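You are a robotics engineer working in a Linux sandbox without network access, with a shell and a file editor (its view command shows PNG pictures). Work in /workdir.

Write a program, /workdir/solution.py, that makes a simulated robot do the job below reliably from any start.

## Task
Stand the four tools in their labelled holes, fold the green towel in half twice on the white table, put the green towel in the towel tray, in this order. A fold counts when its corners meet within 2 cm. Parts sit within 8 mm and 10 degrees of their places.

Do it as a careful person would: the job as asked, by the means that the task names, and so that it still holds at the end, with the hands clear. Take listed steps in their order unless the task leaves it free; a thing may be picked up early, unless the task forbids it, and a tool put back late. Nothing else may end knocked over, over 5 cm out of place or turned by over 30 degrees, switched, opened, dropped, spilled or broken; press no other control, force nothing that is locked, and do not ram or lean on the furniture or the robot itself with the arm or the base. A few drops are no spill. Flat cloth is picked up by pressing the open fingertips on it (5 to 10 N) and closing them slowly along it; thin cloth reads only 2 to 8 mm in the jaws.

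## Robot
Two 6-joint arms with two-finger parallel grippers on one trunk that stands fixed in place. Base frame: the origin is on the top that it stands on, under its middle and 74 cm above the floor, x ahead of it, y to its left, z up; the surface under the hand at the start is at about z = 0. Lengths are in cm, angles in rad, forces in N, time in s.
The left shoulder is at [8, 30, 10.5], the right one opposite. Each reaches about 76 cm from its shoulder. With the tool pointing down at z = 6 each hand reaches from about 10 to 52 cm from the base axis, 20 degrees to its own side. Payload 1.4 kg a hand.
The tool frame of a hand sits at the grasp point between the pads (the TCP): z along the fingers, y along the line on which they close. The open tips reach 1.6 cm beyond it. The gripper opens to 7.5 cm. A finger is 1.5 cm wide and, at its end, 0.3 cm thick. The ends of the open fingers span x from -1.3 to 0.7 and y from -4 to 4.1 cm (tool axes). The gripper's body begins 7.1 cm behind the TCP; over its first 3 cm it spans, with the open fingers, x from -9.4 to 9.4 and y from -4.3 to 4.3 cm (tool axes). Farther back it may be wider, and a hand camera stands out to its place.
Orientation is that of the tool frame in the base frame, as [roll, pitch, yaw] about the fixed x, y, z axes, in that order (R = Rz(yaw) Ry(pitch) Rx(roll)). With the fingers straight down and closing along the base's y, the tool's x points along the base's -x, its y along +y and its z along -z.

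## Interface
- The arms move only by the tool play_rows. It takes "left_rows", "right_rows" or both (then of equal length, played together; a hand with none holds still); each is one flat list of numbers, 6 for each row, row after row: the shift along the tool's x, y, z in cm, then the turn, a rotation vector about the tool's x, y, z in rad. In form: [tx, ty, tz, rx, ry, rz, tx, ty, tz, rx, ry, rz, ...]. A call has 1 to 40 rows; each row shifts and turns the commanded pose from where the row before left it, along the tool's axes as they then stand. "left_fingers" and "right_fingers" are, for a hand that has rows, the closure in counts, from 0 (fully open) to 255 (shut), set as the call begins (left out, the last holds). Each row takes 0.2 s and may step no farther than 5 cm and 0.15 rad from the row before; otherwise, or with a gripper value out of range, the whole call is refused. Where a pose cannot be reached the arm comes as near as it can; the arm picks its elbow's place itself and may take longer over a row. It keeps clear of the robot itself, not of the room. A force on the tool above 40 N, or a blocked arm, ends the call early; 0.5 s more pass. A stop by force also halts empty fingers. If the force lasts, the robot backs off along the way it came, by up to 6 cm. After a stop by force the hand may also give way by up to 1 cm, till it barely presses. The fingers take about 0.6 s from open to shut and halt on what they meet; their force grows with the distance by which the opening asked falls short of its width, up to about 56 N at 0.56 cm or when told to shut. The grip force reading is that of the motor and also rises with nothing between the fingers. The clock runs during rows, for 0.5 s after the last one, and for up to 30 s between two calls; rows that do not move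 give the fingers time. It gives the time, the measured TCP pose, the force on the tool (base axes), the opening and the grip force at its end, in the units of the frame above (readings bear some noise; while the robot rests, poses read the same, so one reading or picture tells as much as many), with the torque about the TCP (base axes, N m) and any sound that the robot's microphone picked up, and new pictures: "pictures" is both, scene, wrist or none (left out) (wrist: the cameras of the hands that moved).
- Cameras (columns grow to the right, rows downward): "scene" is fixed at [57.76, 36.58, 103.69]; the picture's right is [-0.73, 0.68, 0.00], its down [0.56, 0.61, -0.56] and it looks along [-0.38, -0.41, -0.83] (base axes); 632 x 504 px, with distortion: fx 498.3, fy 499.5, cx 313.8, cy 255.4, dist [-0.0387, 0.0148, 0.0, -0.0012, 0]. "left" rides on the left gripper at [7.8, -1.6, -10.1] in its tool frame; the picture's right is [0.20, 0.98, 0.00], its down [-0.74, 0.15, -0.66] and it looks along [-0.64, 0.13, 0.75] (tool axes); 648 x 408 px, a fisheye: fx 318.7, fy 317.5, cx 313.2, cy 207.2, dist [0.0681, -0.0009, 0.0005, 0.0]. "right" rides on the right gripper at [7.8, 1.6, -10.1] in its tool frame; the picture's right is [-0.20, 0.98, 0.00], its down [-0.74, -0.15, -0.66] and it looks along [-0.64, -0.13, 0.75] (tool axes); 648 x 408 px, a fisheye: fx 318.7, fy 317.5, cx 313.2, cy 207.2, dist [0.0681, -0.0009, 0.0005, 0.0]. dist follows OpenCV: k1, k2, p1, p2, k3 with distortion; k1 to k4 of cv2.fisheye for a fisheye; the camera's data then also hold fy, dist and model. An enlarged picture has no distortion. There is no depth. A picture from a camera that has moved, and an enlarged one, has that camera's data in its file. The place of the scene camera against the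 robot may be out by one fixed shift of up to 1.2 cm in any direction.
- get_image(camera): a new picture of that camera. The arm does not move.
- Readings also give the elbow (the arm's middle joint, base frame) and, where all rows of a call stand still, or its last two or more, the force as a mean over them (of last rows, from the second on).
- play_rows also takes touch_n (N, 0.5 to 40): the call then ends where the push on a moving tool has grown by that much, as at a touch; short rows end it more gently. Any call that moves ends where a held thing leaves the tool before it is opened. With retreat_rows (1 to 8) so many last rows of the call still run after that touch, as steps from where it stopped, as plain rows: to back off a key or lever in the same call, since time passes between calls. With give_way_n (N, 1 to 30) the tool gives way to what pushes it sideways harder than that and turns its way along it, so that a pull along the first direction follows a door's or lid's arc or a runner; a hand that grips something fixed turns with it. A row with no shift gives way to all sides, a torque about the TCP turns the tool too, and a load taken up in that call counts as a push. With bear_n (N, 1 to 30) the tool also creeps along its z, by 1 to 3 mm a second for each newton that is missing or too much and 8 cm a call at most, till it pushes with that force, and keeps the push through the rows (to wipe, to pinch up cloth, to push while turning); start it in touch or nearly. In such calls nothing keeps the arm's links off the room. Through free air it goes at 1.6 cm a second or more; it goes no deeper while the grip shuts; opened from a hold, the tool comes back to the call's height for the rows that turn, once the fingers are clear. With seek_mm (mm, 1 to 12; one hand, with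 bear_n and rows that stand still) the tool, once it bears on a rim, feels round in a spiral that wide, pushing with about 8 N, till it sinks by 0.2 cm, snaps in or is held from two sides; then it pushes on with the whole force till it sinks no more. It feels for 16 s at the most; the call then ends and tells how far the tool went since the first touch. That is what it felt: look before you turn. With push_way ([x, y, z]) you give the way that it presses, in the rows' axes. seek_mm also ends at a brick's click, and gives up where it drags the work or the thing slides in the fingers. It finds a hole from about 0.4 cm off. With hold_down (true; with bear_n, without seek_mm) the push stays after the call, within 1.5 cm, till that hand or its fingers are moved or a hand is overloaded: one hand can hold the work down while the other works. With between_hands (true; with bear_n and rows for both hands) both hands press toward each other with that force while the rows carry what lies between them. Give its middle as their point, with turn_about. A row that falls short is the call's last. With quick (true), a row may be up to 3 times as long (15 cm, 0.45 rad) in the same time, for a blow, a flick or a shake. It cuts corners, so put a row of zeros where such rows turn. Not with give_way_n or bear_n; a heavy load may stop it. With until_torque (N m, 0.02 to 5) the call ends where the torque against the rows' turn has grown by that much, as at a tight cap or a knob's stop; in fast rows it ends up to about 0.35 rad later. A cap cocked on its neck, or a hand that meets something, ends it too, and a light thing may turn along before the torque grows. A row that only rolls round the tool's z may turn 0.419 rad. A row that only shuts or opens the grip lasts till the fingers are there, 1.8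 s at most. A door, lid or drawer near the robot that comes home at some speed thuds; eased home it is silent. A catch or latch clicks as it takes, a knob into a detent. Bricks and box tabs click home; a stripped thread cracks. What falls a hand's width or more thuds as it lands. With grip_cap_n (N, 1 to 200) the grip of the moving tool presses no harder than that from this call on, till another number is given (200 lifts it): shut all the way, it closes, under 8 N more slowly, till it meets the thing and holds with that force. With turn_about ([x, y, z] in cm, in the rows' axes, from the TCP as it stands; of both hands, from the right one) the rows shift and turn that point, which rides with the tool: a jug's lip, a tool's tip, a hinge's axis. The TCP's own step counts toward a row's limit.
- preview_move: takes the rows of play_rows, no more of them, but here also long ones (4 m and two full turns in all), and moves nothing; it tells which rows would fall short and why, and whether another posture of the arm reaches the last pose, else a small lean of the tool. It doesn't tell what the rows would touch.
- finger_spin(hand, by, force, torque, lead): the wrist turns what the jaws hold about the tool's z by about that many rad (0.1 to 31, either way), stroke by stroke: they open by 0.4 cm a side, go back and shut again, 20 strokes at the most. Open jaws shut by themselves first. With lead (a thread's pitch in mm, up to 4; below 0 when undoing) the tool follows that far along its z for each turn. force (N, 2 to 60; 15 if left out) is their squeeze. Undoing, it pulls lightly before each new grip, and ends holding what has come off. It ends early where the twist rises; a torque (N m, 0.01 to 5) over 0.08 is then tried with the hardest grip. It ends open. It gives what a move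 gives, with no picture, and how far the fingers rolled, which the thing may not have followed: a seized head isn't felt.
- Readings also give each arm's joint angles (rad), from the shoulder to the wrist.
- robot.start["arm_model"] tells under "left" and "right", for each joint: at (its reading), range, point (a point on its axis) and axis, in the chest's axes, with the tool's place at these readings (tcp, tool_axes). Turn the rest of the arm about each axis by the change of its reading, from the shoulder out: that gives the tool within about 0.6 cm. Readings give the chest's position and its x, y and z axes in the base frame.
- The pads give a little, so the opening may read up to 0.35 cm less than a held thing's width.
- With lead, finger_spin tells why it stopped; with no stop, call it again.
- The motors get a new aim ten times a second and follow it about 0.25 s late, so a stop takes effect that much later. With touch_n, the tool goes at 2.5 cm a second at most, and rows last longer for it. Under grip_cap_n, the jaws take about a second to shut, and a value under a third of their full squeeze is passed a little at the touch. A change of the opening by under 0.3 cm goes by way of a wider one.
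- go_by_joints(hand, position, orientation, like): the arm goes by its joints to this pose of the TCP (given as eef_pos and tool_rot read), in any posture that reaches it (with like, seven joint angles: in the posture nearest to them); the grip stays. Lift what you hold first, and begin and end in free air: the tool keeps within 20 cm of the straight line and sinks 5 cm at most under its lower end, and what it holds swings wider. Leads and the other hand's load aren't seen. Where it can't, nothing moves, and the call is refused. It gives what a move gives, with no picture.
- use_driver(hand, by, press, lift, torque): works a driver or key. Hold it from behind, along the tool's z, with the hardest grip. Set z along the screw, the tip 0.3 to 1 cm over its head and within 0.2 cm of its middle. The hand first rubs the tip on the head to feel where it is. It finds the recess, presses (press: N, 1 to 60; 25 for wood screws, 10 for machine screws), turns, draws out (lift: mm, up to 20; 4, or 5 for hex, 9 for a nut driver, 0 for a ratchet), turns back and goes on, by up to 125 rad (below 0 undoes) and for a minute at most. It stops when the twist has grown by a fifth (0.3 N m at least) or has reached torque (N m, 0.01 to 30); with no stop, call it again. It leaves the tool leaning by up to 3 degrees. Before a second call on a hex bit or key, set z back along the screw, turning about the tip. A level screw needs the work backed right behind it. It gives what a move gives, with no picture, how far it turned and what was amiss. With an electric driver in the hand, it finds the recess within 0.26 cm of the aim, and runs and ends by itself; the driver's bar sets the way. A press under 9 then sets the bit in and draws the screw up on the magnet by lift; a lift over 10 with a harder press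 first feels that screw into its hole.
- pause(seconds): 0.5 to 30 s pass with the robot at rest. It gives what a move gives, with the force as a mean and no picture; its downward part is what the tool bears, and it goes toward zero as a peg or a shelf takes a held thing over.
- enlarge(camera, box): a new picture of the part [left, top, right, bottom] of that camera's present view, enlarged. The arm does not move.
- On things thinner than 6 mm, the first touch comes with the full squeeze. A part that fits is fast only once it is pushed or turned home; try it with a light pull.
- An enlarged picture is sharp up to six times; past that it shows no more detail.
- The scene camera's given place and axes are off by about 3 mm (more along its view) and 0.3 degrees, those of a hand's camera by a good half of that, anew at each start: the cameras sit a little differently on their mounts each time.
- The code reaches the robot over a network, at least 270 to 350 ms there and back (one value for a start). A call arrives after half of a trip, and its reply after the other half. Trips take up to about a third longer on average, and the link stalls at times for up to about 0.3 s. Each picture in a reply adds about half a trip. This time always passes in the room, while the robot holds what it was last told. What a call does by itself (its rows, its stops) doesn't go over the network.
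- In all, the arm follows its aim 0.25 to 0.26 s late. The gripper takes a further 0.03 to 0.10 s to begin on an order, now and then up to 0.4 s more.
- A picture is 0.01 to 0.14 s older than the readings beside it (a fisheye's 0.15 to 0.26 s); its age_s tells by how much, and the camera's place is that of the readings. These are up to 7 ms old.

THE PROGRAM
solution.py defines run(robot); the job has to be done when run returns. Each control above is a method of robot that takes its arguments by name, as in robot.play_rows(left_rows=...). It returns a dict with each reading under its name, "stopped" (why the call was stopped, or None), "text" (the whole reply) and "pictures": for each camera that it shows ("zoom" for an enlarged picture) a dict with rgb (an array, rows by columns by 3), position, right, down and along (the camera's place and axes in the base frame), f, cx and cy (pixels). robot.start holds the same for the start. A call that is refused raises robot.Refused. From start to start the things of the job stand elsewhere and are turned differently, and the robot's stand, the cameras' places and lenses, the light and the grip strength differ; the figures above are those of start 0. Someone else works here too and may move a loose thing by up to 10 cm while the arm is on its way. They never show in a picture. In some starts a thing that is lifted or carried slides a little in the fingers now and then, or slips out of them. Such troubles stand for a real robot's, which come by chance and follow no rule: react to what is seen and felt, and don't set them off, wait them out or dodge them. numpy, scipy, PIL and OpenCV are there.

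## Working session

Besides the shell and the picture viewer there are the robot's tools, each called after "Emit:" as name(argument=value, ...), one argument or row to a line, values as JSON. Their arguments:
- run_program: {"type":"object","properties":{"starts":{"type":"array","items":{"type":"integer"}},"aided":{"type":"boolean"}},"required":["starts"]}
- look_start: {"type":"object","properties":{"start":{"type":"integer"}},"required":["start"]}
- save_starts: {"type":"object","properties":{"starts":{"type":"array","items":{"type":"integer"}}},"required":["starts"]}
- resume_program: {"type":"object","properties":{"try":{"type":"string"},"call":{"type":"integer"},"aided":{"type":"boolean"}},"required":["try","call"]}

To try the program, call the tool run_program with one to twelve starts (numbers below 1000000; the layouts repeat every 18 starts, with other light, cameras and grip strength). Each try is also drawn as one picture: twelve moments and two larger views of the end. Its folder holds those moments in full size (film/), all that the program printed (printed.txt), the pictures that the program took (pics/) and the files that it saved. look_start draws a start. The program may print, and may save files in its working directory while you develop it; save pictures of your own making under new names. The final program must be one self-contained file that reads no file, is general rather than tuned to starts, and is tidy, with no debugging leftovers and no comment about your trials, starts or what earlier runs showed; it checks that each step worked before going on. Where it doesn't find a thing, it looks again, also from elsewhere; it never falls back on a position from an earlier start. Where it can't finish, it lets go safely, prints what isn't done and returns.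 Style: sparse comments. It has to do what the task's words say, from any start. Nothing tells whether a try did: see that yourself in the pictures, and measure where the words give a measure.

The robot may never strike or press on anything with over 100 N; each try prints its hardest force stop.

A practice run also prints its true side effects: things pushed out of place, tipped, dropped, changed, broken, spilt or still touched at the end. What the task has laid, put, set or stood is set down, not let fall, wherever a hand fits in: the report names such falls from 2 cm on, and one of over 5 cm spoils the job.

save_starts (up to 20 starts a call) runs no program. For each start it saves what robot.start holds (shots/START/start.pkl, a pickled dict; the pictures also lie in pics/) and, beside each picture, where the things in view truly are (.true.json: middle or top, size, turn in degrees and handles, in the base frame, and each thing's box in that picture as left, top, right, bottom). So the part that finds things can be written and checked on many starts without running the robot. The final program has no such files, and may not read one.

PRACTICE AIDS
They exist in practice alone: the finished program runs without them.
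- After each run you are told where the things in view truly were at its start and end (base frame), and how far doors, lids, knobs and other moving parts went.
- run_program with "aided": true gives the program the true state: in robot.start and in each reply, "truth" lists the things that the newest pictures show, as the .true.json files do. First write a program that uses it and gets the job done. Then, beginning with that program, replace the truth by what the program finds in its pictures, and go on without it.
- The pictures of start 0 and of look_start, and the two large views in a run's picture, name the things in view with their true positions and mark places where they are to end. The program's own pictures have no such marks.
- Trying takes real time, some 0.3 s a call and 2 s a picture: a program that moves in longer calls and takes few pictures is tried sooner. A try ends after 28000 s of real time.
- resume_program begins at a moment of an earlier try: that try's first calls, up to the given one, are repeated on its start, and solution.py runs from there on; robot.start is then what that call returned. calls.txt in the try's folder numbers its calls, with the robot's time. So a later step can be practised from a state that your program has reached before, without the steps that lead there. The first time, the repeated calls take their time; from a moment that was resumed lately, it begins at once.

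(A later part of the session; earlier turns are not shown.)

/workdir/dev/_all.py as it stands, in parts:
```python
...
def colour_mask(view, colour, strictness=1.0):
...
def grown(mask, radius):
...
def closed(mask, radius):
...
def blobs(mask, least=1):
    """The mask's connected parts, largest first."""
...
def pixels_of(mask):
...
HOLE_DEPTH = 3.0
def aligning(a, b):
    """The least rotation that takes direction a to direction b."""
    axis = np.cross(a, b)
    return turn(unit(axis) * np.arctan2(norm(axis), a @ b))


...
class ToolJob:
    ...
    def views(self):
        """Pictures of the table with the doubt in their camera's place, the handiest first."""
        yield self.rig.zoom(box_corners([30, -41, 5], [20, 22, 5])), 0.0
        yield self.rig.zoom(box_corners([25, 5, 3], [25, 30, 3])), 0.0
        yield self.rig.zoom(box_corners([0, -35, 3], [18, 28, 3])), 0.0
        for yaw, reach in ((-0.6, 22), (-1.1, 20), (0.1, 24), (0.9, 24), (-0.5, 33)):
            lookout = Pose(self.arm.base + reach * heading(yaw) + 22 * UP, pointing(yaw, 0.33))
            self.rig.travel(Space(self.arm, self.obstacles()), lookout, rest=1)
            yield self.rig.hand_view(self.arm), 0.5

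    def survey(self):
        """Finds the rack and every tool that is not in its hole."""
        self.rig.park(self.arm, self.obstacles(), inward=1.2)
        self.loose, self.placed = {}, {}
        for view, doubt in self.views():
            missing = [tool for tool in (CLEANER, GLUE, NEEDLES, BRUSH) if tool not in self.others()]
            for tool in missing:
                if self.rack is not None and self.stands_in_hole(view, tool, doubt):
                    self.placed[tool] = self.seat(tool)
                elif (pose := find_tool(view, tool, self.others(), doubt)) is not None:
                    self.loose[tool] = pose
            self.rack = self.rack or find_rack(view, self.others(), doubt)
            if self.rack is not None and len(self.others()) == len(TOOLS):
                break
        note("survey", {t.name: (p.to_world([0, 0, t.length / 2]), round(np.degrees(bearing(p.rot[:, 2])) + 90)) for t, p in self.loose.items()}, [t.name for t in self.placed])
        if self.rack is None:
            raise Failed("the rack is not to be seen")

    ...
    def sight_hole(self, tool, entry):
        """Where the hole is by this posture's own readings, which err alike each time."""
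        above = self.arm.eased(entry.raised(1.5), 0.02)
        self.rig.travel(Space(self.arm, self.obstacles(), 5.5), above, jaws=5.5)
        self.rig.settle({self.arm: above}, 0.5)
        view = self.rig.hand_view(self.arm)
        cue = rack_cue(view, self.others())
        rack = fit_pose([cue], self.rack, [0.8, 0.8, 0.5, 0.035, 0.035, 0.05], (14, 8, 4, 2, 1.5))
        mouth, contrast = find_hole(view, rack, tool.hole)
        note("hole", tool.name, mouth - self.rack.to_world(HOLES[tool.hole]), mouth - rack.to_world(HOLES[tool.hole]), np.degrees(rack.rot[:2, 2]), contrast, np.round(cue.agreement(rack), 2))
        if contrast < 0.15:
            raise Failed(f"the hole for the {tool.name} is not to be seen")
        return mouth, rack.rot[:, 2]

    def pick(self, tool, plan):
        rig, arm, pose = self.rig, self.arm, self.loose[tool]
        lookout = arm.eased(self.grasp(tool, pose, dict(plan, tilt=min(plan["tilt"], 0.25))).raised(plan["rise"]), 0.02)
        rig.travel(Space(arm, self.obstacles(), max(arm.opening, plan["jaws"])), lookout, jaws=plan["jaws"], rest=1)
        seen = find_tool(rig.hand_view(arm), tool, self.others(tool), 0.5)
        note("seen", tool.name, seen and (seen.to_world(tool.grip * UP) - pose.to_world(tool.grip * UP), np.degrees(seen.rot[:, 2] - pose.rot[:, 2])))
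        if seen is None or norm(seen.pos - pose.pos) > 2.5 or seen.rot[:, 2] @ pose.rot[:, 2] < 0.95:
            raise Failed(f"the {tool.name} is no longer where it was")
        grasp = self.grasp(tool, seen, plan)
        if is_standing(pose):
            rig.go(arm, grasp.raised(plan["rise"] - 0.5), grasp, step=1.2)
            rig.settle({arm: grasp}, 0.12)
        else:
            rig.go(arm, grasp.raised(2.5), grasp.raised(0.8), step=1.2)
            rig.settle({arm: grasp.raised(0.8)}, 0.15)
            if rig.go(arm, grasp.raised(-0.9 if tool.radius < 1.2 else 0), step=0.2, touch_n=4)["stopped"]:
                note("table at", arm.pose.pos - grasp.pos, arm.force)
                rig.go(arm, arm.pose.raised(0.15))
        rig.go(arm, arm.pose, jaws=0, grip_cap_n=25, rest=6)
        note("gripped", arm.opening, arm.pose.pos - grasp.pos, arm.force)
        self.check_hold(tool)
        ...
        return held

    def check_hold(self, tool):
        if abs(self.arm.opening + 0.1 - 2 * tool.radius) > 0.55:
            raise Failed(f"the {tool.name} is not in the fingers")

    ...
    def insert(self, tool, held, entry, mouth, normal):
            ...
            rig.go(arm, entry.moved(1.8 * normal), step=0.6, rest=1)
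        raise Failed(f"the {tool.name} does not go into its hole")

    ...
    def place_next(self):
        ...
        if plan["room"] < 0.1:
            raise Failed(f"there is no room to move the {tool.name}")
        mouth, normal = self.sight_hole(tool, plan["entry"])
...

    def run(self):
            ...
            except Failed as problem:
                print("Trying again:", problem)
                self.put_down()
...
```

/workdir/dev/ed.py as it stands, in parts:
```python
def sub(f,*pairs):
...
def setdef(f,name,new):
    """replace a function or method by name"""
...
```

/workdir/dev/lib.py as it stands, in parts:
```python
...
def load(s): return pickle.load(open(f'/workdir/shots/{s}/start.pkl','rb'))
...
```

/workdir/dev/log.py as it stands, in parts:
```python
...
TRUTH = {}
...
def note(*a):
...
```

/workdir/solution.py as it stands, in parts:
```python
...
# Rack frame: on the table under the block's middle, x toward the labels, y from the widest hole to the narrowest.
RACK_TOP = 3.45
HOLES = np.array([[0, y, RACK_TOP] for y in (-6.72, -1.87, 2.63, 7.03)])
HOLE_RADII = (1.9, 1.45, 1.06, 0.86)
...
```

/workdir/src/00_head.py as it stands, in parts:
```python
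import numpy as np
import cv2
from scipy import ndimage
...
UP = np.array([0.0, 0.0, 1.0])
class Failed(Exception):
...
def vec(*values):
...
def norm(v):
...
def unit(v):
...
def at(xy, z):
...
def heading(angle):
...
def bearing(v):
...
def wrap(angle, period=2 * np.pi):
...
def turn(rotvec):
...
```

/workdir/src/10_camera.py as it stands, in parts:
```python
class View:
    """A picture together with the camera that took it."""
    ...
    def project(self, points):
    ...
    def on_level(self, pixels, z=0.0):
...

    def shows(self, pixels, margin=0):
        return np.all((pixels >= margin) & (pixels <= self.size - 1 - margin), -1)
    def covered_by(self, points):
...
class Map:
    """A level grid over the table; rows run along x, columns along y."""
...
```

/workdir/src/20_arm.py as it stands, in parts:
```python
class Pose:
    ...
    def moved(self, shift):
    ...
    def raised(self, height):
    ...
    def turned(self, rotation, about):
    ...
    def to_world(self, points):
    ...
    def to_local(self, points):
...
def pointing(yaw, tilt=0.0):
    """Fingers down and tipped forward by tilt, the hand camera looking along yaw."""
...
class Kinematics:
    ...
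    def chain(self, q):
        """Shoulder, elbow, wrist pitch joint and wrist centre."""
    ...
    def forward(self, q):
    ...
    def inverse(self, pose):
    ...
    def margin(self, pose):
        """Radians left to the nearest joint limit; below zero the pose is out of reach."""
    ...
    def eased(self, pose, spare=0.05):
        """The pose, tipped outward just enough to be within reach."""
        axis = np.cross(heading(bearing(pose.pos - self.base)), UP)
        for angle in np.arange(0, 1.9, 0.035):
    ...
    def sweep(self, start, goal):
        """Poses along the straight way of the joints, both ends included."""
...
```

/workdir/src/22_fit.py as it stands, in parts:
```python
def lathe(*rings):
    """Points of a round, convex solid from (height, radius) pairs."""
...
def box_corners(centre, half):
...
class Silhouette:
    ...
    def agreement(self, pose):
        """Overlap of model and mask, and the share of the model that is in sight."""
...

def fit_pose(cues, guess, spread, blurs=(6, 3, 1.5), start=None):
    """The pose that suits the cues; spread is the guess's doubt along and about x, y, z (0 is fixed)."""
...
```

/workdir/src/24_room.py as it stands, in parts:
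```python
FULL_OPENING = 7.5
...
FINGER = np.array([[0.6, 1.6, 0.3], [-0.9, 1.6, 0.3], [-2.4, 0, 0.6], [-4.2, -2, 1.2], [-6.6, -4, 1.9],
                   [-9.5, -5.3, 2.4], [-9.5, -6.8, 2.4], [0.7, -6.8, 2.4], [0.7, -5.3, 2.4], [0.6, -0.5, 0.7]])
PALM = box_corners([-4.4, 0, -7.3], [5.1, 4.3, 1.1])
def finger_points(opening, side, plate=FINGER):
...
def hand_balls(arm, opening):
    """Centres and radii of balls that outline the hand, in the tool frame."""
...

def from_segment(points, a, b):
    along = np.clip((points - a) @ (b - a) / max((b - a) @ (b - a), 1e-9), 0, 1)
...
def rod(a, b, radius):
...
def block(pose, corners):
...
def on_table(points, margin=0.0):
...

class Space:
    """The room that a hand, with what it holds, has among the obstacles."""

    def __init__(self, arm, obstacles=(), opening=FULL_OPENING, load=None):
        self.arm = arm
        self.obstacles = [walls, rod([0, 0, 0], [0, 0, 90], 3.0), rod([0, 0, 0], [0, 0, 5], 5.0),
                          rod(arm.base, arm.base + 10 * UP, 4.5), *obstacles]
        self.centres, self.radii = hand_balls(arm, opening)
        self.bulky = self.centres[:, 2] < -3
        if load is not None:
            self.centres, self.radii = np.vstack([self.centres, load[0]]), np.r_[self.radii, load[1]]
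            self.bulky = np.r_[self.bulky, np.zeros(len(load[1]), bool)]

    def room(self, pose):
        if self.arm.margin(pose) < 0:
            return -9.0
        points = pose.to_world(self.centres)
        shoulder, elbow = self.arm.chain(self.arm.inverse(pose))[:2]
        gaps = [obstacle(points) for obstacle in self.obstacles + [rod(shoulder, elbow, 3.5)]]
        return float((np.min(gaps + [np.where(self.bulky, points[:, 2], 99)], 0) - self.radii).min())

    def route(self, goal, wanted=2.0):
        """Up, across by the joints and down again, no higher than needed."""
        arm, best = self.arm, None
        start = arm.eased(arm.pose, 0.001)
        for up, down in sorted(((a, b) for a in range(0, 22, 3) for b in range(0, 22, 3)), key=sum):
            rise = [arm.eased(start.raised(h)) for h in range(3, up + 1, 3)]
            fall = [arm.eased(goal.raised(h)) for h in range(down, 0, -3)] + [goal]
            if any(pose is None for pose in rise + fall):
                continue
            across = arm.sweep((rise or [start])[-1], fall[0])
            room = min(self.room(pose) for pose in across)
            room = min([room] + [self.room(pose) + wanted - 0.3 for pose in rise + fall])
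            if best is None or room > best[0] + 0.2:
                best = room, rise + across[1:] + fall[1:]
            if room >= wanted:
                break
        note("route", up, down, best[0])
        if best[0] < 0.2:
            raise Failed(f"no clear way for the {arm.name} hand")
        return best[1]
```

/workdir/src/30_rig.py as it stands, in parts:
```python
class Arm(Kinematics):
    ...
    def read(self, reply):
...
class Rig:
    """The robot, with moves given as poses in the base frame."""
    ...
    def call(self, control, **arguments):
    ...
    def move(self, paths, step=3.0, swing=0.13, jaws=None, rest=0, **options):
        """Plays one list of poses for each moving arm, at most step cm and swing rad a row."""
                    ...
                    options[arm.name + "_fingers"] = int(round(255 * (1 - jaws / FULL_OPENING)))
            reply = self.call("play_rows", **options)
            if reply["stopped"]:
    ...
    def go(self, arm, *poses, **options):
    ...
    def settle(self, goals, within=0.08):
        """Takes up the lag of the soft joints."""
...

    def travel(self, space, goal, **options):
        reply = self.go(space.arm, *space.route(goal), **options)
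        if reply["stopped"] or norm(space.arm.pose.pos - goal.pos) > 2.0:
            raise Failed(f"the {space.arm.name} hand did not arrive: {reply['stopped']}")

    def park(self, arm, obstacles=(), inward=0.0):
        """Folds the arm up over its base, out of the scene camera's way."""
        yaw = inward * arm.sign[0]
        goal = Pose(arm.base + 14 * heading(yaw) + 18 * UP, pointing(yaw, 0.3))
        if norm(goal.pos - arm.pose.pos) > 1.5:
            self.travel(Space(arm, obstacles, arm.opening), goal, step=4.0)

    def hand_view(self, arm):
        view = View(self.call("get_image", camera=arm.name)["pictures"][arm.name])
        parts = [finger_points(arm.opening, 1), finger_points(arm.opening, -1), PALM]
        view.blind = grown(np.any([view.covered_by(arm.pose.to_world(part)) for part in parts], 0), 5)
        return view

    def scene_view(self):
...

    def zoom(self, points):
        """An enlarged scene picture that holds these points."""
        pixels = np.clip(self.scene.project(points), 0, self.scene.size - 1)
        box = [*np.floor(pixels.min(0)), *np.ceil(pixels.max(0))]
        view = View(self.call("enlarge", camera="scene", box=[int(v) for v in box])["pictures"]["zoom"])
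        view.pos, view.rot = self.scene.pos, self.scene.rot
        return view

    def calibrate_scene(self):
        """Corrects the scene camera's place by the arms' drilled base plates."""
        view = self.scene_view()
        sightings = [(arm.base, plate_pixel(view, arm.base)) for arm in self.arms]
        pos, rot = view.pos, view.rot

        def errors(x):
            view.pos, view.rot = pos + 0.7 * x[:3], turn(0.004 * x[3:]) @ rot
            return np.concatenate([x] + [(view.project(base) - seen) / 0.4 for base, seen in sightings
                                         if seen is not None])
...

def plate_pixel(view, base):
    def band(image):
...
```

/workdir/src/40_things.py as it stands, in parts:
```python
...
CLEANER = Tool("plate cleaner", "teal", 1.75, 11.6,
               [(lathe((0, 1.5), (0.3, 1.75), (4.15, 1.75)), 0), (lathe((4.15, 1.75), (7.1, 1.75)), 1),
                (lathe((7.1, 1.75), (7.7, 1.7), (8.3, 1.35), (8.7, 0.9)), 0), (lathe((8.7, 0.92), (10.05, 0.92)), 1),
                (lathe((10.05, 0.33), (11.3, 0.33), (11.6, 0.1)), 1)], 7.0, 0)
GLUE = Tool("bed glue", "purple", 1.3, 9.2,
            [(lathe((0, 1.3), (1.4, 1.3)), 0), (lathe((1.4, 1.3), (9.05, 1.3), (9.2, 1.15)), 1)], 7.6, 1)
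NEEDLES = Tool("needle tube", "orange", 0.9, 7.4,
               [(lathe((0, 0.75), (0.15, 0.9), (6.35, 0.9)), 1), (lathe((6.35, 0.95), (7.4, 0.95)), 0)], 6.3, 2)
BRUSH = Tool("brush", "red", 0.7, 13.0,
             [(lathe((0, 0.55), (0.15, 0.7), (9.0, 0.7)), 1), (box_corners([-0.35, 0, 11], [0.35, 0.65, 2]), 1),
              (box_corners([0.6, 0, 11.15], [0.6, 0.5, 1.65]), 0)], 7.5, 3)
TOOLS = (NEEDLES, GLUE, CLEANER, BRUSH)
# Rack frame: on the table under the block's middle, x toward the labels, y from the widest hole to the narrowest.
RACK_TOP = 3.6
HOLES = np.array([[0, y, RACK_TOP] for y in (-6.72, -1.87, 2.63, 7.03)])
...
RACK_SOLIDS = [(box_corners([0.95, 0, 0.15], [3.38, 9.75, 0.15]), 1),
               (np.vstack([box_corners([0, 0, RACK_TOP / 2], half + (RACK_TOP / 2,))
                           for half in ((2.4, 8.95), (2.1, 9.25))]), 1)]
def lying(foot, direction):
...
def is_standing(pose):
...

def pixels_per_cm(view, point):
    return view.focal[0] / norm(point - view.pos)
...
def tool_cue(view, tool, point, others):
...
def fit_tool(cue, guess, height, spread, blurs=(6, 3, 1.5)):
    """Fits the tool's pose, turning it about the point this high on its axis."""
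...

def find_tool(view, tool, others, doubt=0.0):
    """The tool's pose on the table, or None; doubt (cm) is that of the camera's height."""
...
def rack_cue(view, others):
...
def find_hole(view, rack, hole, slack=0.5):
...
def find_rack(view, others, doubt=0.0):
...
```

View /workdir/v/a.png

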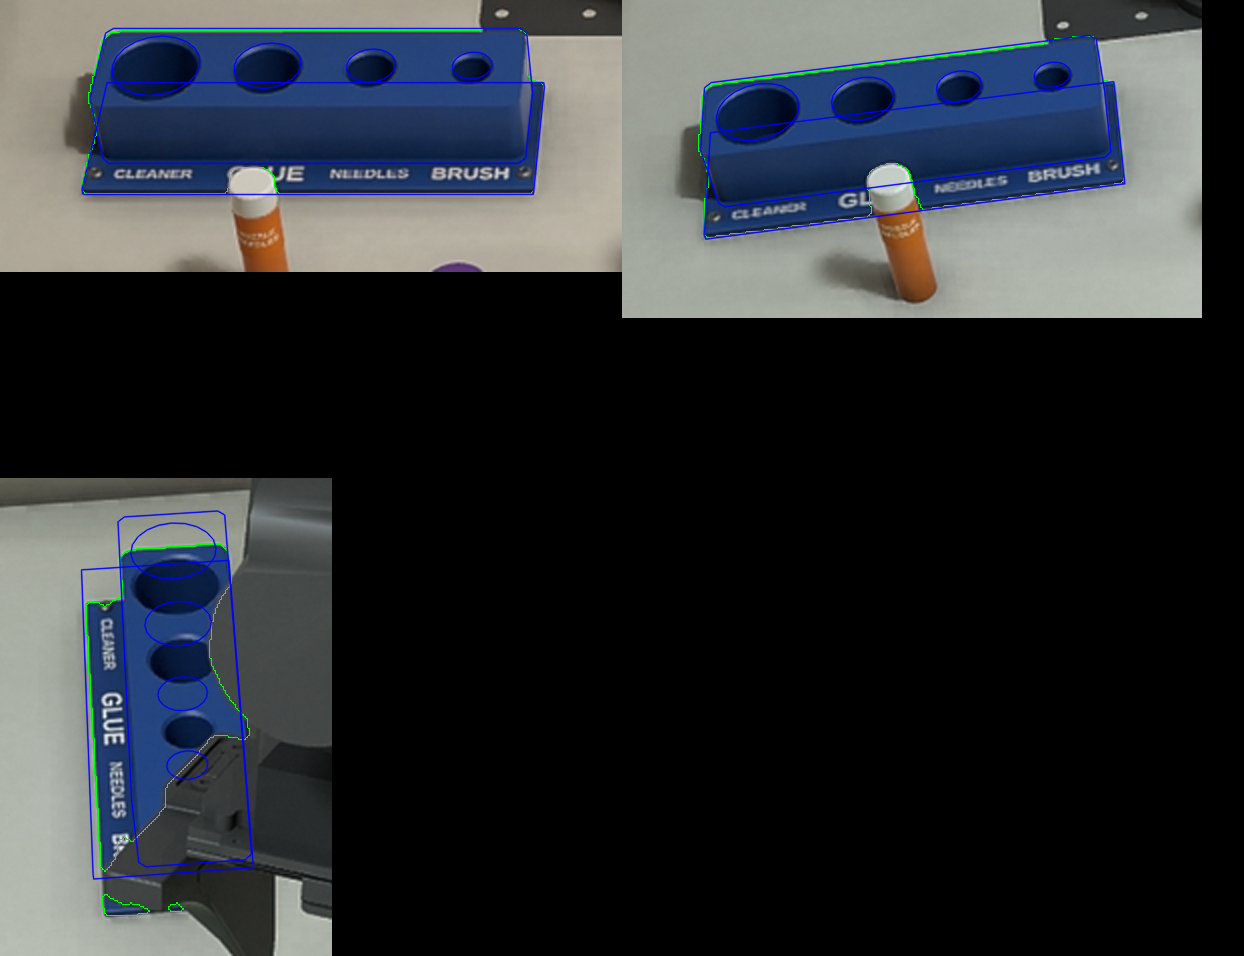

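```bash
cd /workdir; python3 - <<'E'
exec(open('dev/ed.py').read())
sub('40_things.py','RACK_TOP = 3.6','RACK_TOP = 3.4')
sub('20_arm.py','axis = np.cross(heading(bearing(pose.pos - self.base)), UP)','axis = np.cross(heading(bearing(pose.to_world(-self.WRIST_TO_TCP) - self.base)), UP)')
sub('22_fit.py','''def fit_pose(cues''','''class Landmarks:
    """Points of a model with the pixels at which they are seen."""

    def __init__(self, view, points, pixels):
        self.errors = lambda pose: 6 * (view.project(pose.to_world(points)) - pixels).ravel()

    def errors_near(self, pose, blur):
        return self.errors


def fit_pose(cues''')
sub('24_room.py','''def from_segment(''','''def link_balls(arm, joints):
    shoulder, elbow, pitch, wrist = arm.chain(joints)
    motor = wrist + 5.8 * turn(UP * joints[0]) @ turn([0, sum(joints[1:4]), 0]) @ UP
    centres = np.vstack([np.linspace(shoulder, elbow, 6), np.linspace(elbow, pitch, 6)[1:], wrist, motor])
    return centres, vec(4.5, 4, 4, 4, 4, 5.5, 5.5, 5, 4, 4, 4.3, 3.8, 4.5)


def from_segment(''')
setdef('24_room.py','Space','''
class Space:
    """The room that an arm, with what it holds, has among the obstacles."""

    def __init__(self, arm, obstacles=(), opening=FULL_OPENING, load=None):
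        self.arm = arm
        self.obstacles = [walls, rod([0, 0, 0], [0, 0, 90], 3.0), rod([0, 0, 0], [0, 0, 5], 5.0), *obstacles]
        self.centres, self.radii = hand_balls(arm, opening)
        self.bulky = self.centres[:, 2] < -3
        if load is not None:
            self.centres, self.radii = np.vstack([self.centres, load[0]]), np.r_[self.radii, load[1]]
            self.bulky = np.r_[self.bulky, np.zeros(len(load[1]), bool)]

    def room(self, pose):
        arm = self.arm
        if arm.margin(pose) < 0:
            return -9.0
        hand, joints = pose.to_world(self.centres), arm.inverse(pose)
        links, radii = link_balls(arm, joints)
        points = np.vstack([hand, links])
        outside = np.min([obstacle(points) for obstacle in self.obstacles], 0) - np.r_[self.radii, radii]
        own = np.minimum(rod(arm.base, arm.base + 10 * UP, 5.0)(hand), rod(*arm.chain(joints)[:2], 5.3)(hand))
        return float(min(outside.min(), 2 * (own - self.radii).min(), (hand[:, 2] - self.radii)[self.bulky].min()))

    def route(self, goal, wanted=2.0):
        """Up, across by the joints and down again, no higher or wider than needed."""
        arm, best = self.arm, (-9.0, None)
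        start = arm.forward(np.clip(arm.joints, arm.low + 0.002, arm.high - 0.002))
        ends = [(end, max(self.room(end), 0.3)) for end in (start, goal)]

        def spare(pose):
            needs = [room + 0.15 * norm((pose.pos - end.pos)[:2]) for end, room in ends]
            return self.room(pose) - min(wanted, *needs)

        def column(end):
            poses = [end] + [arm.eased(end.raised(height)) for height in range(3, 22, 3)]
            return list(takewhile(lambda pose: pose is end or pose is not None and spare(pose) > -0.3, poses))

        rise, fall = column(start), column(goal)
        for up, down, out in sorted(product(range(len(rise)), range(len(fall)), (0, 2, 4, -2)), key=norm):
            middle = (arm.inverse(rise[up]) + arm.inverse(fall[down])) / 2
            via = arm.forward(middle + 0.1 * out * vec(0, 1, -1, 0, 0, 0))
            if spare(via) < best[0]:
                continue
            across = arm.sweep(rise[up], via)[1:] + arm.sweep(via, fall[down])[1:-1]
            least = min(map(spare, across))
            if least > best[0] + 0.1:
                best = least, rise[1:up + 1] + across + fall[down::-1]
            if least > -0.1:
                break
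        note("route", up, down, out, best[0])
        if best[1] is None or min(map(self.room, best[1][1:-1]), default=1) < min(0.1, self.room(start)):
            raise Failed(f"no clear way for the {arm.name} hand")
        return best[1]
''')
sub('00_head.py','import numpy as np\n','from itertools import product, takewhile\n\nimport numpy as np\n')
setdef('30_rig.py','travel','''
    def travel(self, space, goal, **options):
        for _ in range(2):
            reply = self.go(space.arm, *space.route(goal), **options)
            if reply["stopped"]:
                raise Failed(reply["stopped"].split(";")[0])
            if norm(space.arm.pose.pos - goal.pos) < 1.5:
                return
        raise Failed(f"the {space.arm.name} hand did not arrive")
''')
setdef('30_rig.py','park','''
    def hides(self, arm, pose, points):
        """The share of the points that the arm would hide from the scene camera."""
        hand, links = hand_balls(arm, arm.opening), link_balls(arm, arm.inverse(pose))
        centres, radii = np.vstack([pose.to_world(hand[0]), links[0]]), np.r_[hand[1], links[1]]
        return np.mean([(from_segment(centres, point, self.scene.pos) - radii).min() < 1.5 for point in points])

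    def stand_aside(self, arm, points, obstacles=()):
        """Folds the arm up over its base if that shows the scene camera more of the points."""
        space = Space(arm, obstacles, arm.opening)
        folded = [Pose(arm.base + 15 * heading(yaw) + 18 * UP, pointing(yaw, 0.33)) for yaw in np.linspace(-2, 2, 21)]
        poses = [arm.pose] + [pose for pose in folded if space.room(pose) > 2]
        goal = min(poses, key=lambda pose: self.hides(arm, pose, points) + 0.0003 * norm(pose.pos - arm.pose.pos))
        if goal is not arm.pose:
            self.travel(space, goal, step=4.0)
''')
setdef('30_rig.py','hand_view','''
    def hand_view(self, arm):
        view = View(self.call("get_image", camera=arm.name)["pictures"][arm.name])
        view.blind = grown(hand_outline(view, arm), 5)
        return view
''')
setdef('30_rig.py','zoom','''
    def zoom(self, points):
        """An enlarged scene picture that holds these points."""
        pixels = np.clip(self.scene.project(points), 0, self.scene.size - 1)
        box = [*np.floor(pixels.min(0)), *np.ceil(pixels.max(0))]
        view = View(self.call("enlarge", camera="scene", box=[int(v) for v in box])["pictures"]["zoom"])
        view.pos, view.rot = self.scene.pos, self.scene.rot
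        hidden = np.zeros(view.blind.shape, np.uint8)
        for arm in self.arms:
            hidden |= grown(hand_outline(view, arm), view.scale(arm.pose.pos))
            hand, links = hand_balls(arm, arm.opening), link_balls(arm, arm.joints)
            for centre, radius in zip(np.vstack([arm.pose.to_world(hand[0]), links[0]]), np.r_[hand[1], links[1]]):
                pixel = np.clip(view.project(centre), -9000, 9000).astype(int)
                cv2.circle(hidden, pixel.tolist(), int((radius + 1) * view.scale(centre)), 1, -1)
        view.blind = hidden > 0
        return view
''')
sub('30_rig.py','''def plate_pixel(''','''def hand_outline(view, arm):
    parts = [finger_points(arm.opening, 1), finger_points(arm.opening, -1), PALM]
    return np.any([view.covered_by(arm.pose.to_world(part)) for part in parts], 0)


def plate_pixel(''')
sub('10_camera.py','''    def shows(self''','''    def scale(self, point):
        """Pixels per cm at the point."""
        return self.focal[0] / norm(point - self.pos)

    def shows(self''')
setdef('40_things.py','pixels_per_cm','')
import re
p='/workdir/src/40_things.py'; s=open(p).read(); s=re.sub(r'pixels_per_cm\(view, ','view.scale(',s); open(p,'w').write(s)
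setdef('40_things.py','find_tool','''
def find_tool(view, tool, others, doubt=0.0, rack=None):
    """The tool's pose on the table or the rack, or None; doubt (cm) is that of the camera's height."""
    best, least = None, 0.6
    for blob in blobs(closed(colour_mask(view, tool.colour), 3) & ~view.blind, 25)[:4]:
        pixels = pixels_of(blob)
        middle = view.on_level(pixels.mean(0), tool.colour_middle[2])
        flat = view.on_level(pixels, RACK_TOP + tool.radius)
        if rack is None or block(rack, RACK_SOLIDS[1][0])(flat.mean(0)) > tool.radius + 0.1:
            flat = view.on_level(pixels, tool.radius)
        guesses = [] if tool is BRUSH else [Pose(at(middle, 0), np.eye(3))]
        axis = bearing(np.linalg.eigh(np.cov(flat[:, :2].T))[1][:, 1])
        for direction in (axis, axis + np.pi):
            guesses.append(lying(flat.mean(0) - tool.colour_middle[2] * heading(direction), direction))
        for guess in guesses:
            scale = view.scale(guess.pos)
            if not on_table(guess.to_world(tool.colour_middle), -3 * doubt) or len(pixels) < 1.5 * scale ** 2:
                continue
            cue = tool_cue(view, tool, guess.pos, others)
            spread = [2, 2, doubt, 0.06 * doubt, 0.06 * doubt, 0 if is_standing(guess) else 0.5]
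            pose = fit_tool(cue, guess, tool.length / 2, spread, (0.6 * scale, 0.25 * scale, 1.5))
            overlap, in_sight = cue.agreement(pose)
            score = overlap + (0.08 if is_standing(pose) else 0) - max(0, 0.6 - in_sight)
            if score > least and abs(pose.pos[2] - guess.pos[2]) < 3:
                best, least = pose, score
        if least > 0.85:
            break
    return best


def stands_in_hole(view, tool, seat, others):
    cue = tool_cue(view, tool, seat.pos, others)
    sunk, showing = (view.covered_by(seat.to_world(lathe((low, tool.radius + 0.4), (high, tool.radius + 0.4))))
                     for low, high in ((-1, HOLE_DEPTH + 1), (HOLE_DEPTH + 1, tool.length + 1)))
    cue.hidden |= sunk & ~showing
    pose = fit_tool(cue, seat, HOLE_DEPTH, [0.1, 0.1, 0.5, 0.03, 0.03, 0])
    note("in hole?", tool.name, pose.pos - seat.pos, np.degrees(pose.rot[:2, 2]), np.round(cue.agreement(pose), 2))
    return cue.agreement(pose)[0] > 0.55 and norm(pose.pos - seat.pos) < 1.5 and pose.rot[2, 2] > 0.97
''')
sub('40_things.py','RACK_TOP = 3.4\n','RACK_TOP, HOLE_DEPTH = 3.4, 3.0\n')
E
cat > src/50_tools.py <<'E'
PAD = vec(-0.3, 0, 0)
TOOL_GRIP_N = 45


def aligning(a, b):
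    """The least rotation that takes direction a to direction b."""
    axis = np.cross(a, b)
    return turn(unit(axis) * np.arctan2(norm(axis), a @ b))


def tool_in_hand(pose, hand):
    return Pose(hand.to_local(pose.pos), hand.rot.T @ pose.rot)


def hand_holding(pose, held):
    rot = pose.rot @ held.rot.T
    return Pose(pose.pos - rot @ held.pos, rot)


def load_of(tool, held):
    heights = np.linspace(tool.radius, tool.length - tool.radius, 7)
    return held.to_world(heights[:, None] * UP), np.full(len(heights), tool.radius)


def upright_at(point):
    return [Pose(point, turn(UP * yaw)) for yaw in np.radians(np.arange(0, 360, 10))]


class TopGrip:
    """Takes a standing tool from above."""

    def __init__(self, tool, yaw, tilt, cost):
        self.tool, self.yaw, self.tilt, self.cost = tool, yaw, tilt, cost
        self.jaws, self.rise = 2 * tool.radius + 2.4, tool.length - tool.grip + 3.2

    def pose(self, where, tilt=None):
        rot = pointing(self.yaw, self.tilt if tilt is None else tilt)
        return Pose(where.to_world(self.tool.grip * UP) - rot @ PAD, rot)


class SideGrip:
    """Takes a lying tool, the fingers leaning toward its foot (or its head if reversed), tips just off the table."""

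    def __init__(self, tool, along, tilt, cost, reverse=False):
        self.tool, self.along, self.tilt, self.cost, self.reverse = tool, along, tilt, cost, reverse
        self.jaws, self.rise = 2 * tool.radius + 2.2, tool.radius + 3.8

    def pose(self, where, tilt=None):
        rot = pointing(bearing(where.rot[:, 2]) + (0 if self.reverse else np.pi), self.tilt if tilt is None else tilt)
        tips = where.to_world((self.along + 0.4) * UP) - UP * min(self.tool.radius - 0.1, 1.2)
        return Pose(tips - min((rot @ vec(x, 0, z) for x, z, _ in FINGER[:2]), key=lambda tip: tip[2]), rot)


class Transfer:
    """A way to move a tool: the grip, the hand's pose at the far end and the least room at either end."""

    def __init__(self, grip=None, goal=None, room=-9.0, score=-99.0):
        self.grip, self.goal, self.room, self.score = grip, goal, room, score


def best_of(transfers):
    return max(transfers, key=lambda transfer: transfer.score, default=Transfer())


class ToolJob:
    def __init__(self, rig, heap=()):
        self.rig, self.arm, self.heap = rig, rig.right, list(heap)
        self.rack, self.loose, self.placed, self.held = None, {}, {}, None

    def others(self, tool=None):
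        return {other: pose for other, pose in {**self.loose, **self.placed}.items() if other is not tool}

    def obstacles(self, without=None):
        found = [rod(pose.to_world(0.5 * UP), pose.to_world((tool.length - tool.radius + 0.2) * UP), tool.radius)
                 for tool, pose in self.others(without).items()]
        return found + ([] if self.rack is None else [block(self.rack, RACK_SOLIDS[1][0])])

    def space(self, opening, without=None, held=None):
        return Space(self.arm, self.obstacles(without) + self.heap, opening, held and load_of(without, held))

    def mouth(self, tool):
        return self.rack.to_world(HOLES[tool.hole])

    def views(self):
        """Pictures of the table with the doubt in their camera's place, the handiest first."""
        for middle, half in (((29, -41), (20, 21)), ((28, 5), (22, 28)), ((0, -45), (16, 18))):
            spots = Map(np.subtract(middle, half), np.add(middle, half), 5.0).xy.reshape(-1, 2)
            self.rig.stand_aside(self.arm, [at(spot, 2) for spot in spots], self.obstacles() + self.heap)
            yield self.rig.zoom(box_corners(at(middle, 5), at(half, 5))), 0.0
        for yaw, reach in ((-0.6, 22), (-1.1, 18), (0.1, 24), (0.9, 24), (-0.4, 33), (-1.7, 18)):
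            lookout = Pose(self.arm.base + reach * heading(yaw) + 22 * UP, pointing(yaw, 0.4))
            self.rig.travel(self.space(FULL_OPENING), lookout, jaws=FULL_OPENING, rest=1)
            yield self.rig.hand_view(self.arm), 0.5

    def survey(self):
        """Finds the rack and every tool that is not yet in its hole."""
        self.loose = {}
        for view, doubt in self.views():
            for tool in [tool for tool in (CLEANER, GLUE, NEEDLES, BRUSH) if tool not in self.others()]:
                seat = self.rack and Pose(self.mouth(tool) - HOLE_DEPTH * UP, np.eye(3))
                if seat and tool in self.handled and stands_in_hole(view, tool, seat, self.others()):
                    self.placed[tool] = seat
                elif (pose := find_tool(view, tool, self.others(), doubt, self.rack)) is not None:
                    self.loose[tool] = pose
            self.rack = self.rack or find_rack(view, self.others(), doubt)
            if self.rack is not None and len(self.others()) == len(TOOLS):
                break
        note("survey", {t.name: (p.to_world([0, 0, t.length / 2]), round(np.degrees(bearing(p.rot[:, 2])) + 90)) for t, p in self.loose.items()}, [t.name for t in self.placed])
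        if self.rack is None:
            raise Failed("the rack is not to be seen")

    def room_to_pick(self, grip):
        grasp = grip.pose(self.loose[grip.tool])
        if min(self.arm.margin(grasp), self.arm.margin(grasp.raised(grip.rise))) < 0.04:
            return -9.0
        space = self.space(grip.jaws, grip.tool)
        return min(space.room(grasp.raised(height)) for height in (0, 2, grip.rise))

    def best_goal(self, tool, held, places, roll=0.0):
        """The best hand pose that brings the held tool to one of the places."""
        space, options = self.space(2 * tool.radius + 1.6, tool), []
        for place in places:
            goal = hand_holding(place, held)
            depth = HOLE_DEPTH if place.pos[2] > HOLE_DEPTH else 0
            spare = min(self.arm.margin(goal.raised(height)) for height in (-depth, 1))
            if spare > 0.03:
                room = min(space.room(goal.raised(height)) for height in (0.2 - depth, -depth / 3, 1.5))
                score = min(room, 1.5) + 3 * min(spare, 0.12) - 0.2 * abs(self.arm.inverse(goal)[5] - roll)
                if not is_standing(place):
                    score -= abs(wrap(bearing(-place.rot[:, 2]) - bearing(goal.pos - self.arm.base)))
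                options.append(Transfer(None, goal, room, score))
        return best_of(options)

    def plan(self, groups, places):
        """The best transfer by the roomiest grip of any of the groups."""
        options = []
        for grips in groups:
            room, grip = max(((min(self.room_to_pick(grip), 1.6), grip) for grip in grips),
                             key=lambda option: option[0] - option[1].cost)
            if room > 0:
                where = self.loose[grip.tool]
                grasp = grip.pose(where)
                end = self.best_goal(grip.tool, tool_in_hand(where, grasp), places, self.arm.inverse(grasp)[5])
                options.append(Transfer(grip, end.goal, min(room, end.room), room - grip.cost + end.score))
        return best_of(options)

    def free_spots(self, tool):
        spots = [vec(x, y, 0) for x in range(28, 41, 4) for y in range(-48, -23, 4)]
        gaps = self.obstacles(tool) + self.heap
        return sorted(spots, key=lambda spot: 0.1 * norm(spot - [34, -38, 0]) - min(12, *(g(spot) for g in gaps)))[:2]

    def standing_places(self, tool):
        return [place for spot in self.free_spots(tool) for place in upright_at(spot)]

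    def lying_places(self, tool):
        spot = self.free_spots(tool)[0] + tool.radius * UP
        inward = bearing(self.arm.base - spot) + np.linspace(-1.5, 1.5, 11)
        return [lying(spot - tool.length / 2 * heading(direction), direction) for direction in inward]

    def plan_upright(self, tool):
        """Into its hole, or first onto the table for a fallen tool that can stand there."""
        where = self.loose[tool]
        if is_standing(where):
            outward = bearing(where.pos - self.arm.base)
            groups = [[TopGrip(tool, outward + off, tilt, 0.4 * abs(off) + 1.5 * tilt)
                       for off in np.radians(np.arange(-90, 91, 15))] for tilt in (0, 0.15, 0.3, 0.45)]
        else:
            spots = (4.8, 5.5) if tool is BRUSH else (tool.grip - 0.7,)
            groups = [[SideGrip(tool, along, tilt, 0.7 - tilt)] for tilt in (0.68, 0.6, 0.52, 0.4) for along in spots]
        direct = is_standing(where) or tool is BRUSH
        return self.plan(groups, upright_at(self.mouth(tool)) if direct else self.standing_places(tool))

    def plan_clearing(self, tool):
        """To a spot where the hand has room to take the lying tool at a slant."""
        groups = [[SideGrip(tool, tool.length * part, tilt, abs(tilt) + abs(part - 0.45), reverse)
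                   for part in (0.45, 0.3, 0.6, 0.12) for tilt in (0, 0.25, -0.2, 0.5)] for reverse in (False, True)]
        return self.plan(groups, self.lying_places(tool))

    def sight_hole(self, tool, entry):
        """Where the hole is by this posture's own readings, which err alike each time."""
        above, jaws = self.arm.eased(entry.raised(1.0), 0.02), 2 * tool.radius + 2.2
        self.rig.travel(self.space(max(jaws, self.arm.opening)), above, jaws=jaws)
        self.rig.settle({self.arm: above}, 0.5)
        view = self.rig.hand_view(self.arm)
        cue, spread = rack_cue(view, self.others()), [0.8, 0.8, 0.5, 0.03, 0.03, 0.05]
        rack = fit_pose([cue], self.rack, spread, (14, 8, 4, 2))
        found = {other.hole: find_hole(view, rack, other.hole, 0.7) for other in TOOLS if other not in self.placed}
        holes = [hole for hole, (centre, contrast) in found.items()
                 if contrast > 0.35 and view.shows(view.project(centre), 22)]
        if holes:
            marks = Landmarks(view, HOLES[holes], view.project([found[hole][0] for hole in holes]))
            rack = fit_pose([cue, marks], self.rack, spread, (3,), start=rack)
        mouth, contrast = find_hole(view, rack, tool.hole)
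        note("hole", tool.name, holes, mouth - self.mouth(tool), mouth - rack.to_world(HOLES[tool.hole]), np.degrees(rack.rot[:2, 2]), contrast, np.round(cue.agreement(rack), 2))
        if contrast < 0.2:
            raise Failed(f"the hole for the {tool.name} is not to be seen")
        return mouth, unit(mouth - view.pos), unit(UP + rack.rot[:, 2])

    def pick(self, grip):
        rig, arm, tool = self.rig, self.arm, grip.tool
        where = self.loose[tool]
        lookouts = [arm.eased(grip.pose(where, tilt).raised(grip.rise), 0.02) for tilt in (0.25, grip.tilt)]
        space = self.space(max(arm.opening, grip.jaws))
        steeper = grip.tilt > 0.35 and lookouts[0] is not None and space.room(lookouts[0]) > 1.5
        rig.travel(space, lookouts[0 if steeper else 1], jaws=grip.jaws, rest=1)
        seen = find_tool(rig.hand_view(arm), tool, self.others(tool), 0.5, self.rack)
        note("seen", tool.name, seen and (seen.to_world(tool.grip * UP) - where.to_world(tool.grip * UP), np.degrees(seen.rot[:, 2] - where.rot[:, 2])))
        if seen is None or norm(seen.pos - where.pos) > 2.5 or seen.rot[:, 2] @ where.rot[:, 2] < 0.95:
            raise Failed(f"the {tool.name} is no longer where it was")
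        grasp = grip.pose(seen)
        if is_standing(where):
            rig.go(arm, grasp.raised(grip.rise - 0.5), grasp.raised(1.0), step=1.2, touch_n=12)
            rig.settle({arm: grasp}, 0.12)
        else:
            rig.go(arm, grasp.raised(grip.rise - 1.5), grasp.raised(1.0), step=1.2)
            rig.settle({arm: grasp.raised(1.0)}, 0.15)
            if rig.go(arm, grasp.raised(-0.9 if tool.radius < 1.2 else 0), step=0.2, touch_n=4)["stopped"]:
                note("table at", arm.pose.pos - grasp.pos, arm.force)
                seen = seen.raised(arm.pose.pos[2] - grasp.pos[2])
        self.handled.add(tool)
        rig.go(arm, arm.pose, jaws=0, grip_cap_n=TOOL_GRIP_N, rest=6)
        note("gripped", arm.opening, arm.pose.pos - grasp.pos, arm.force)
        self.check_hold(tool)
        self.held = tool_in_hand(seen, arm.pose)
        del self.loose[tool]
        rig.go(arm, arm.pose.raised(3), step=1.0)

    def holds(self, tool):
        return abs(self.arm.opening + 0.1 - 2 * tool.radius) < 0.55

    def check_hold(self, tool):
        if not self.holds(tool):
            raise Failed(f"the {tool.name} is not in the fingers")

    def sight_held(self, tool):
        """Looks at how the tool sits in the fingers, which centre it between them."""
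        self.check_hold(tool)
        view, hand, held = self.rig.hand_view(self.arm), self.arm.pose, self.held
        view.pos, view.rot = hand.to_local(view.pos), hand.rot.T @ view.rot
        pivot = held.to_world(tool.grip * UP)
        guess = held.turned(aligning(held.rot[:, 2], unit(held.rot[:, 2] * [1, 0, 1])), pivot).moved([0, -pivot[1], 0])
        cue = tool_cue(view, tool, guess.pos, {})
        seen = fit_tool(cue, guess, tool.grip, [0.2, 0.2, 0.2, 0.005, 0.03, 0.005], (10, 5, 2.5, 1.5))
        note("held", seen.pos, seen.pos - guess.pos, np.degrees(seen.rot[:, 2] - guess.rot[:, 2]), np.round(cue.agreement(seen), 2))
        self.held = seen if cue.agreement(seen)[0] > 0.7 else guess

    def carry(self, tool, goal):
        self.check_hold(tool)
        self.rig.travel(self.space(self.arm.opening, tool, self.held), self.arm.eased(goal, 0.02), step=2.5, rest=1)

    def plumb(self, rot, foot, normal=UP):
        """The hand's pose, turned about as rot, with the held tool upright and its foot at this point."""
        rot = aligning(rot @ self.held.rot[:, 2], normal) @ rot
        return Pose(foot - rot @ self.held.pos, rot)

    def insert(self, tool, rot, mouth, sight, normal):
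        """A camera is least sure along its line of sight; where the foot meets the rack, that doubt is settled."""
        rig, arm = self.rig, self.arm
        self.carry(tool, self.plumb(rot, mouth + 2.2 * UP))
        away = heading(bearing(sight))
        for attempt, offset in enumerate((0, 0, 0.45, -0.45)):
            self.sight_held(tool)
            entry = self.plumb(rot, mouth + offset * away, normal)
            rig.go(arm, arm.eased(entry.moved(1.4 * normal), 0.01), entry.moved(0.8 * normal), step=0.6, swing=0.05)
            rig.settle({arm: entry.moved(0.8 * normal)})
            rig.go(arm, arm.pose.moved(-(HOLE_DEPTH + 2.0) * normal), step=0.25, touch_n=6)
            depth = (entry.pos - arm.pose.pos) @ normal
            note("lowered", depth, arm.force, arm.opening, truth_of(tool))
            if attempt == 0 and depth < 1.6:
                mouth = mouth - sight * (depth - 0.05) / (sight @ normal)
            elif depth < HOLE_DEPTH - 0.5:
                rig.call("play_rows", **{arm.name + "_rows": [0.0] * 30}, bear_n=8, seek_mm=5,
                         push_way=(-normal @ arm.pose.rot).tolist())
                depth = (entry.pos - arm.pose.pos) @ normal
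                note("sought", depth, arm.pose.pos - entry.pos, arm.force, arm.opening, truth_of(tool))
            self.check_hold(tool)
            if depth > HOLE_DEPTH - 1.0:
                return
            rig.go(arm, arm.eased(arm.pose.moved((max(depth, 0) + 1.2) * normal), 0.01), step=0.6, rest=1)
        raise Failed(f"the {tool.name} does not go into its hole")

    def let_go(self):
        rig, arm = self.rig, self.arm
        self.held = None
        rig.go(arm, arm.pose, jaws=min(arm.opening + 1.6, FULL_OPENING), rest=3)
        away = UP if arm.pose.rot[2, 2] < -0.75 else unit(0.3 * UP - arm.pose.rot[:, 2])
        path = [arm.eased(arm.pose.moved(distance * away), 0.02) for distance in (1.2, 2.4, 3.6)]
        rig.go(arm, arm.pose, *takewhile(bool, path), step=1.5)

    def set_down(self, tool, goal):
        self.carry(tool, goal.raised(2.0))
        if is_standing(Pose(goal.pos, goal.rot @ self.held.rot)):
            foot = goal.to_world(self.held.pos)
            self.sight_held(tool)
            goal = self.plumb(goal.rot, foot)
            self.rig.go(self.arm, goal.raised(1.5), step=0.6, swing=0.05)
        self.rig.go(self.arm, goal.raised(-1.8), step=0.25, touch_n=4)
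        note("set down", self.arm.pose.pos - goal.pos, truth_of(tool))
        self.let_go()

    def free_hand(self, tool):
        """Sets down what is still in the fingers."""
        if self.held is None or not self.holds(tool):
            return self.let_go()
        ends = [] if tool is BRUSH else [self.best_goal(tool, self.held, self.standing_places(tool))]
        if not ends or ends[0].room < 0.3:
            ends.append(self.best_goal(tool, self.held, self.lying_places(tool)))
        if best_of(ends).goal is None:
            raise Failed(f"there is no place to set the {tool.name} down")
        self.set_down(tool, best_of(ends).goal)

    def choose(self):
        """Tools on the rack come first, then standing ones, since they are in the way of the others."""
        def rank(tool):
            where = self.loose[tool]
            return self.failures[tool] // 2, where.pos[2] < RACK_TOP, not is_standing(where), tool is BRUSH

        plans = {}
        for tool in [tool for tool in TOOLS if tool in self.loose and rank(tool) == min(map(rank, self.loose))]:
            plans[tool] = self.plan_upright(tool)
            if plans[tool].room > 0.9:
                break
        return max(plans.items(), key=lambda item: item[1].room)

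    def advance(self, tool, plan):
        standing = is_standing(self.loose[tool])
        note("plan", tool.name, plan.room, plan.grip and {k: round(v, 2) for k, v in vars(plan.grip).items() if k != "tool"}, plan.goal and self.arm.inverse(plan.goal))
        if not standing and (plan.grip is None or self.room_to_pick(plan.grip) < 0.9):
            plan, direct = self.plan_clearing(tool), False
            note("clearing", plan.room, plan.grip and {k: round(v, 2) for k, v in vars(plan.grip).items() if k != "tool"})
        else:
            direct = standing or tool is BRUSH
        if plan.room < 0.1:
            raise Failed(f"there is no room to move the {tool.name}")
        if not direct:
            self.pick(plan.grip)
            return self.set_down(tool, plan.goal)
        hole = self.sight_hole(tool, plan.goal)
        self.pick(plan.grip)
        self.insert(tool, plan.goal.rot, *hole)
        seat = Pose(self.arm.pose.to_world(self.held.pos), self.arm.pose.rot @ self.held.rot)
        self.let_go()
        if not stands_in_hole(self.rig.hand_view(self.arm), tool, seat, self.others()):
            self.loose[tool] = seat
            raise Failed(f"the {tool.name} does not seem to stand in its hole")
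        self.placed[tool] = Pose(self.mouth(tool) - HOLE_DEPTH * UP, aligning(seat.rot[:, 2], UP) @ seat.rot)

    def run(self):
        self.handled, self.failures = set(), dict.fromkeys(TOOLS, 0)
        for _ in range(20):
            if len(self.placed) < len(TOOLS):
                self.survey()
            if not self.loose or min(self.failures[tool] for tool in self.loose) >= 5:
                break
            tool, plan = self.choose()
            try:
                self.advance(tool, plan)
            except Failed as problem:
                print("Trying again:", problem)
                self.failures[tool] += 1
                self.free_hand(tool)

    def undone(self):
        return [f"the {tool.name} is not in its hole" for tool in TOOLS if tool not in self.placed]


E
cat >> dev/log.py <<'E'
def truth_of(tool):
    for k, t in TRUTH.items():
        if tool.name in k: return t['centre'], t['tilt'], t['foot_top_z'][0]
E
cat > dev/e3.py <<'E'
def run(robot):
    rig = Rig(robot)
    rig.move({a: [a.eased(a.pose.raised(h)) for h in (3, 6)] for a in rig.arms})
    for a in rig.arms:
        rig.stand_aside(a, [a.base + [x, y, 0] for x in (-3, 3) for y in (-9, -6, 6, 9)])
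    rig.calibrate_scene()
    job = ToolJob(rig)
    try: job.run()
    finally:
        print(' ' * 1500); print(job.undone())
        for k, t in TRUTH.items():
            if 'tilt' in t and 'plug' not in k and 'motor' not in k: print(k, t['centre'], t['tilt'], t['foot_top_z'])
E
python3 build.py dev dev/e3.py; cat dev/a11.py
```

```text
from lib import *
import lib,time
class Fake:
    def __init__(s,d): s.start=d
    def get_image(s,camera): return s.start
N={CLEANER:'plate cleaner bottle',GLUE:'bed glue tube',NEEDLES:'nozzle needle tube',BRUSH:'nozzle brush'}
def tpose(t):
    if t['tilt']==0: return Pose(at(t['centre'],0),np.eye(3))
    a=np.radians(t['yaw']-90); return lying(at(t['centre'],.7)-6.5*heading(a),a)
lib.note=lambda *a:print(*a,end=' ')
for s in range(18):
    t0=time.time(); rig=Rig(Fake(load(s))); print('\n',s,end=' '); rig.calibrate_scene(); T=truth(s); j=ToolJob(rig)
    for t in N:
        p=find_tool(rig.scene,t,j.loose); 
        print(p and (p.pos-tpose(T[N[t]]).pos)[:2].round(1),end=' '); j.loose[t]=tpose(T[N[t]])
    j.rack=find_rack(rig.scene,j.loose); print('\n    ',end='')
    if j.rack is None: continue
    for t in TOOLS:
        p=j.plan(t); print('%.1f %.2f'%(p['room'],p.get('tilt',9)),p.get('entry') and round(np.degrees(bearing(p['entry'].rot[:,1]))-90),end=' | '); del j.loose[t]; j.placed[t]=j.seat(t)
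    print('%.0fs'%(time.time()-t0),end='')
```

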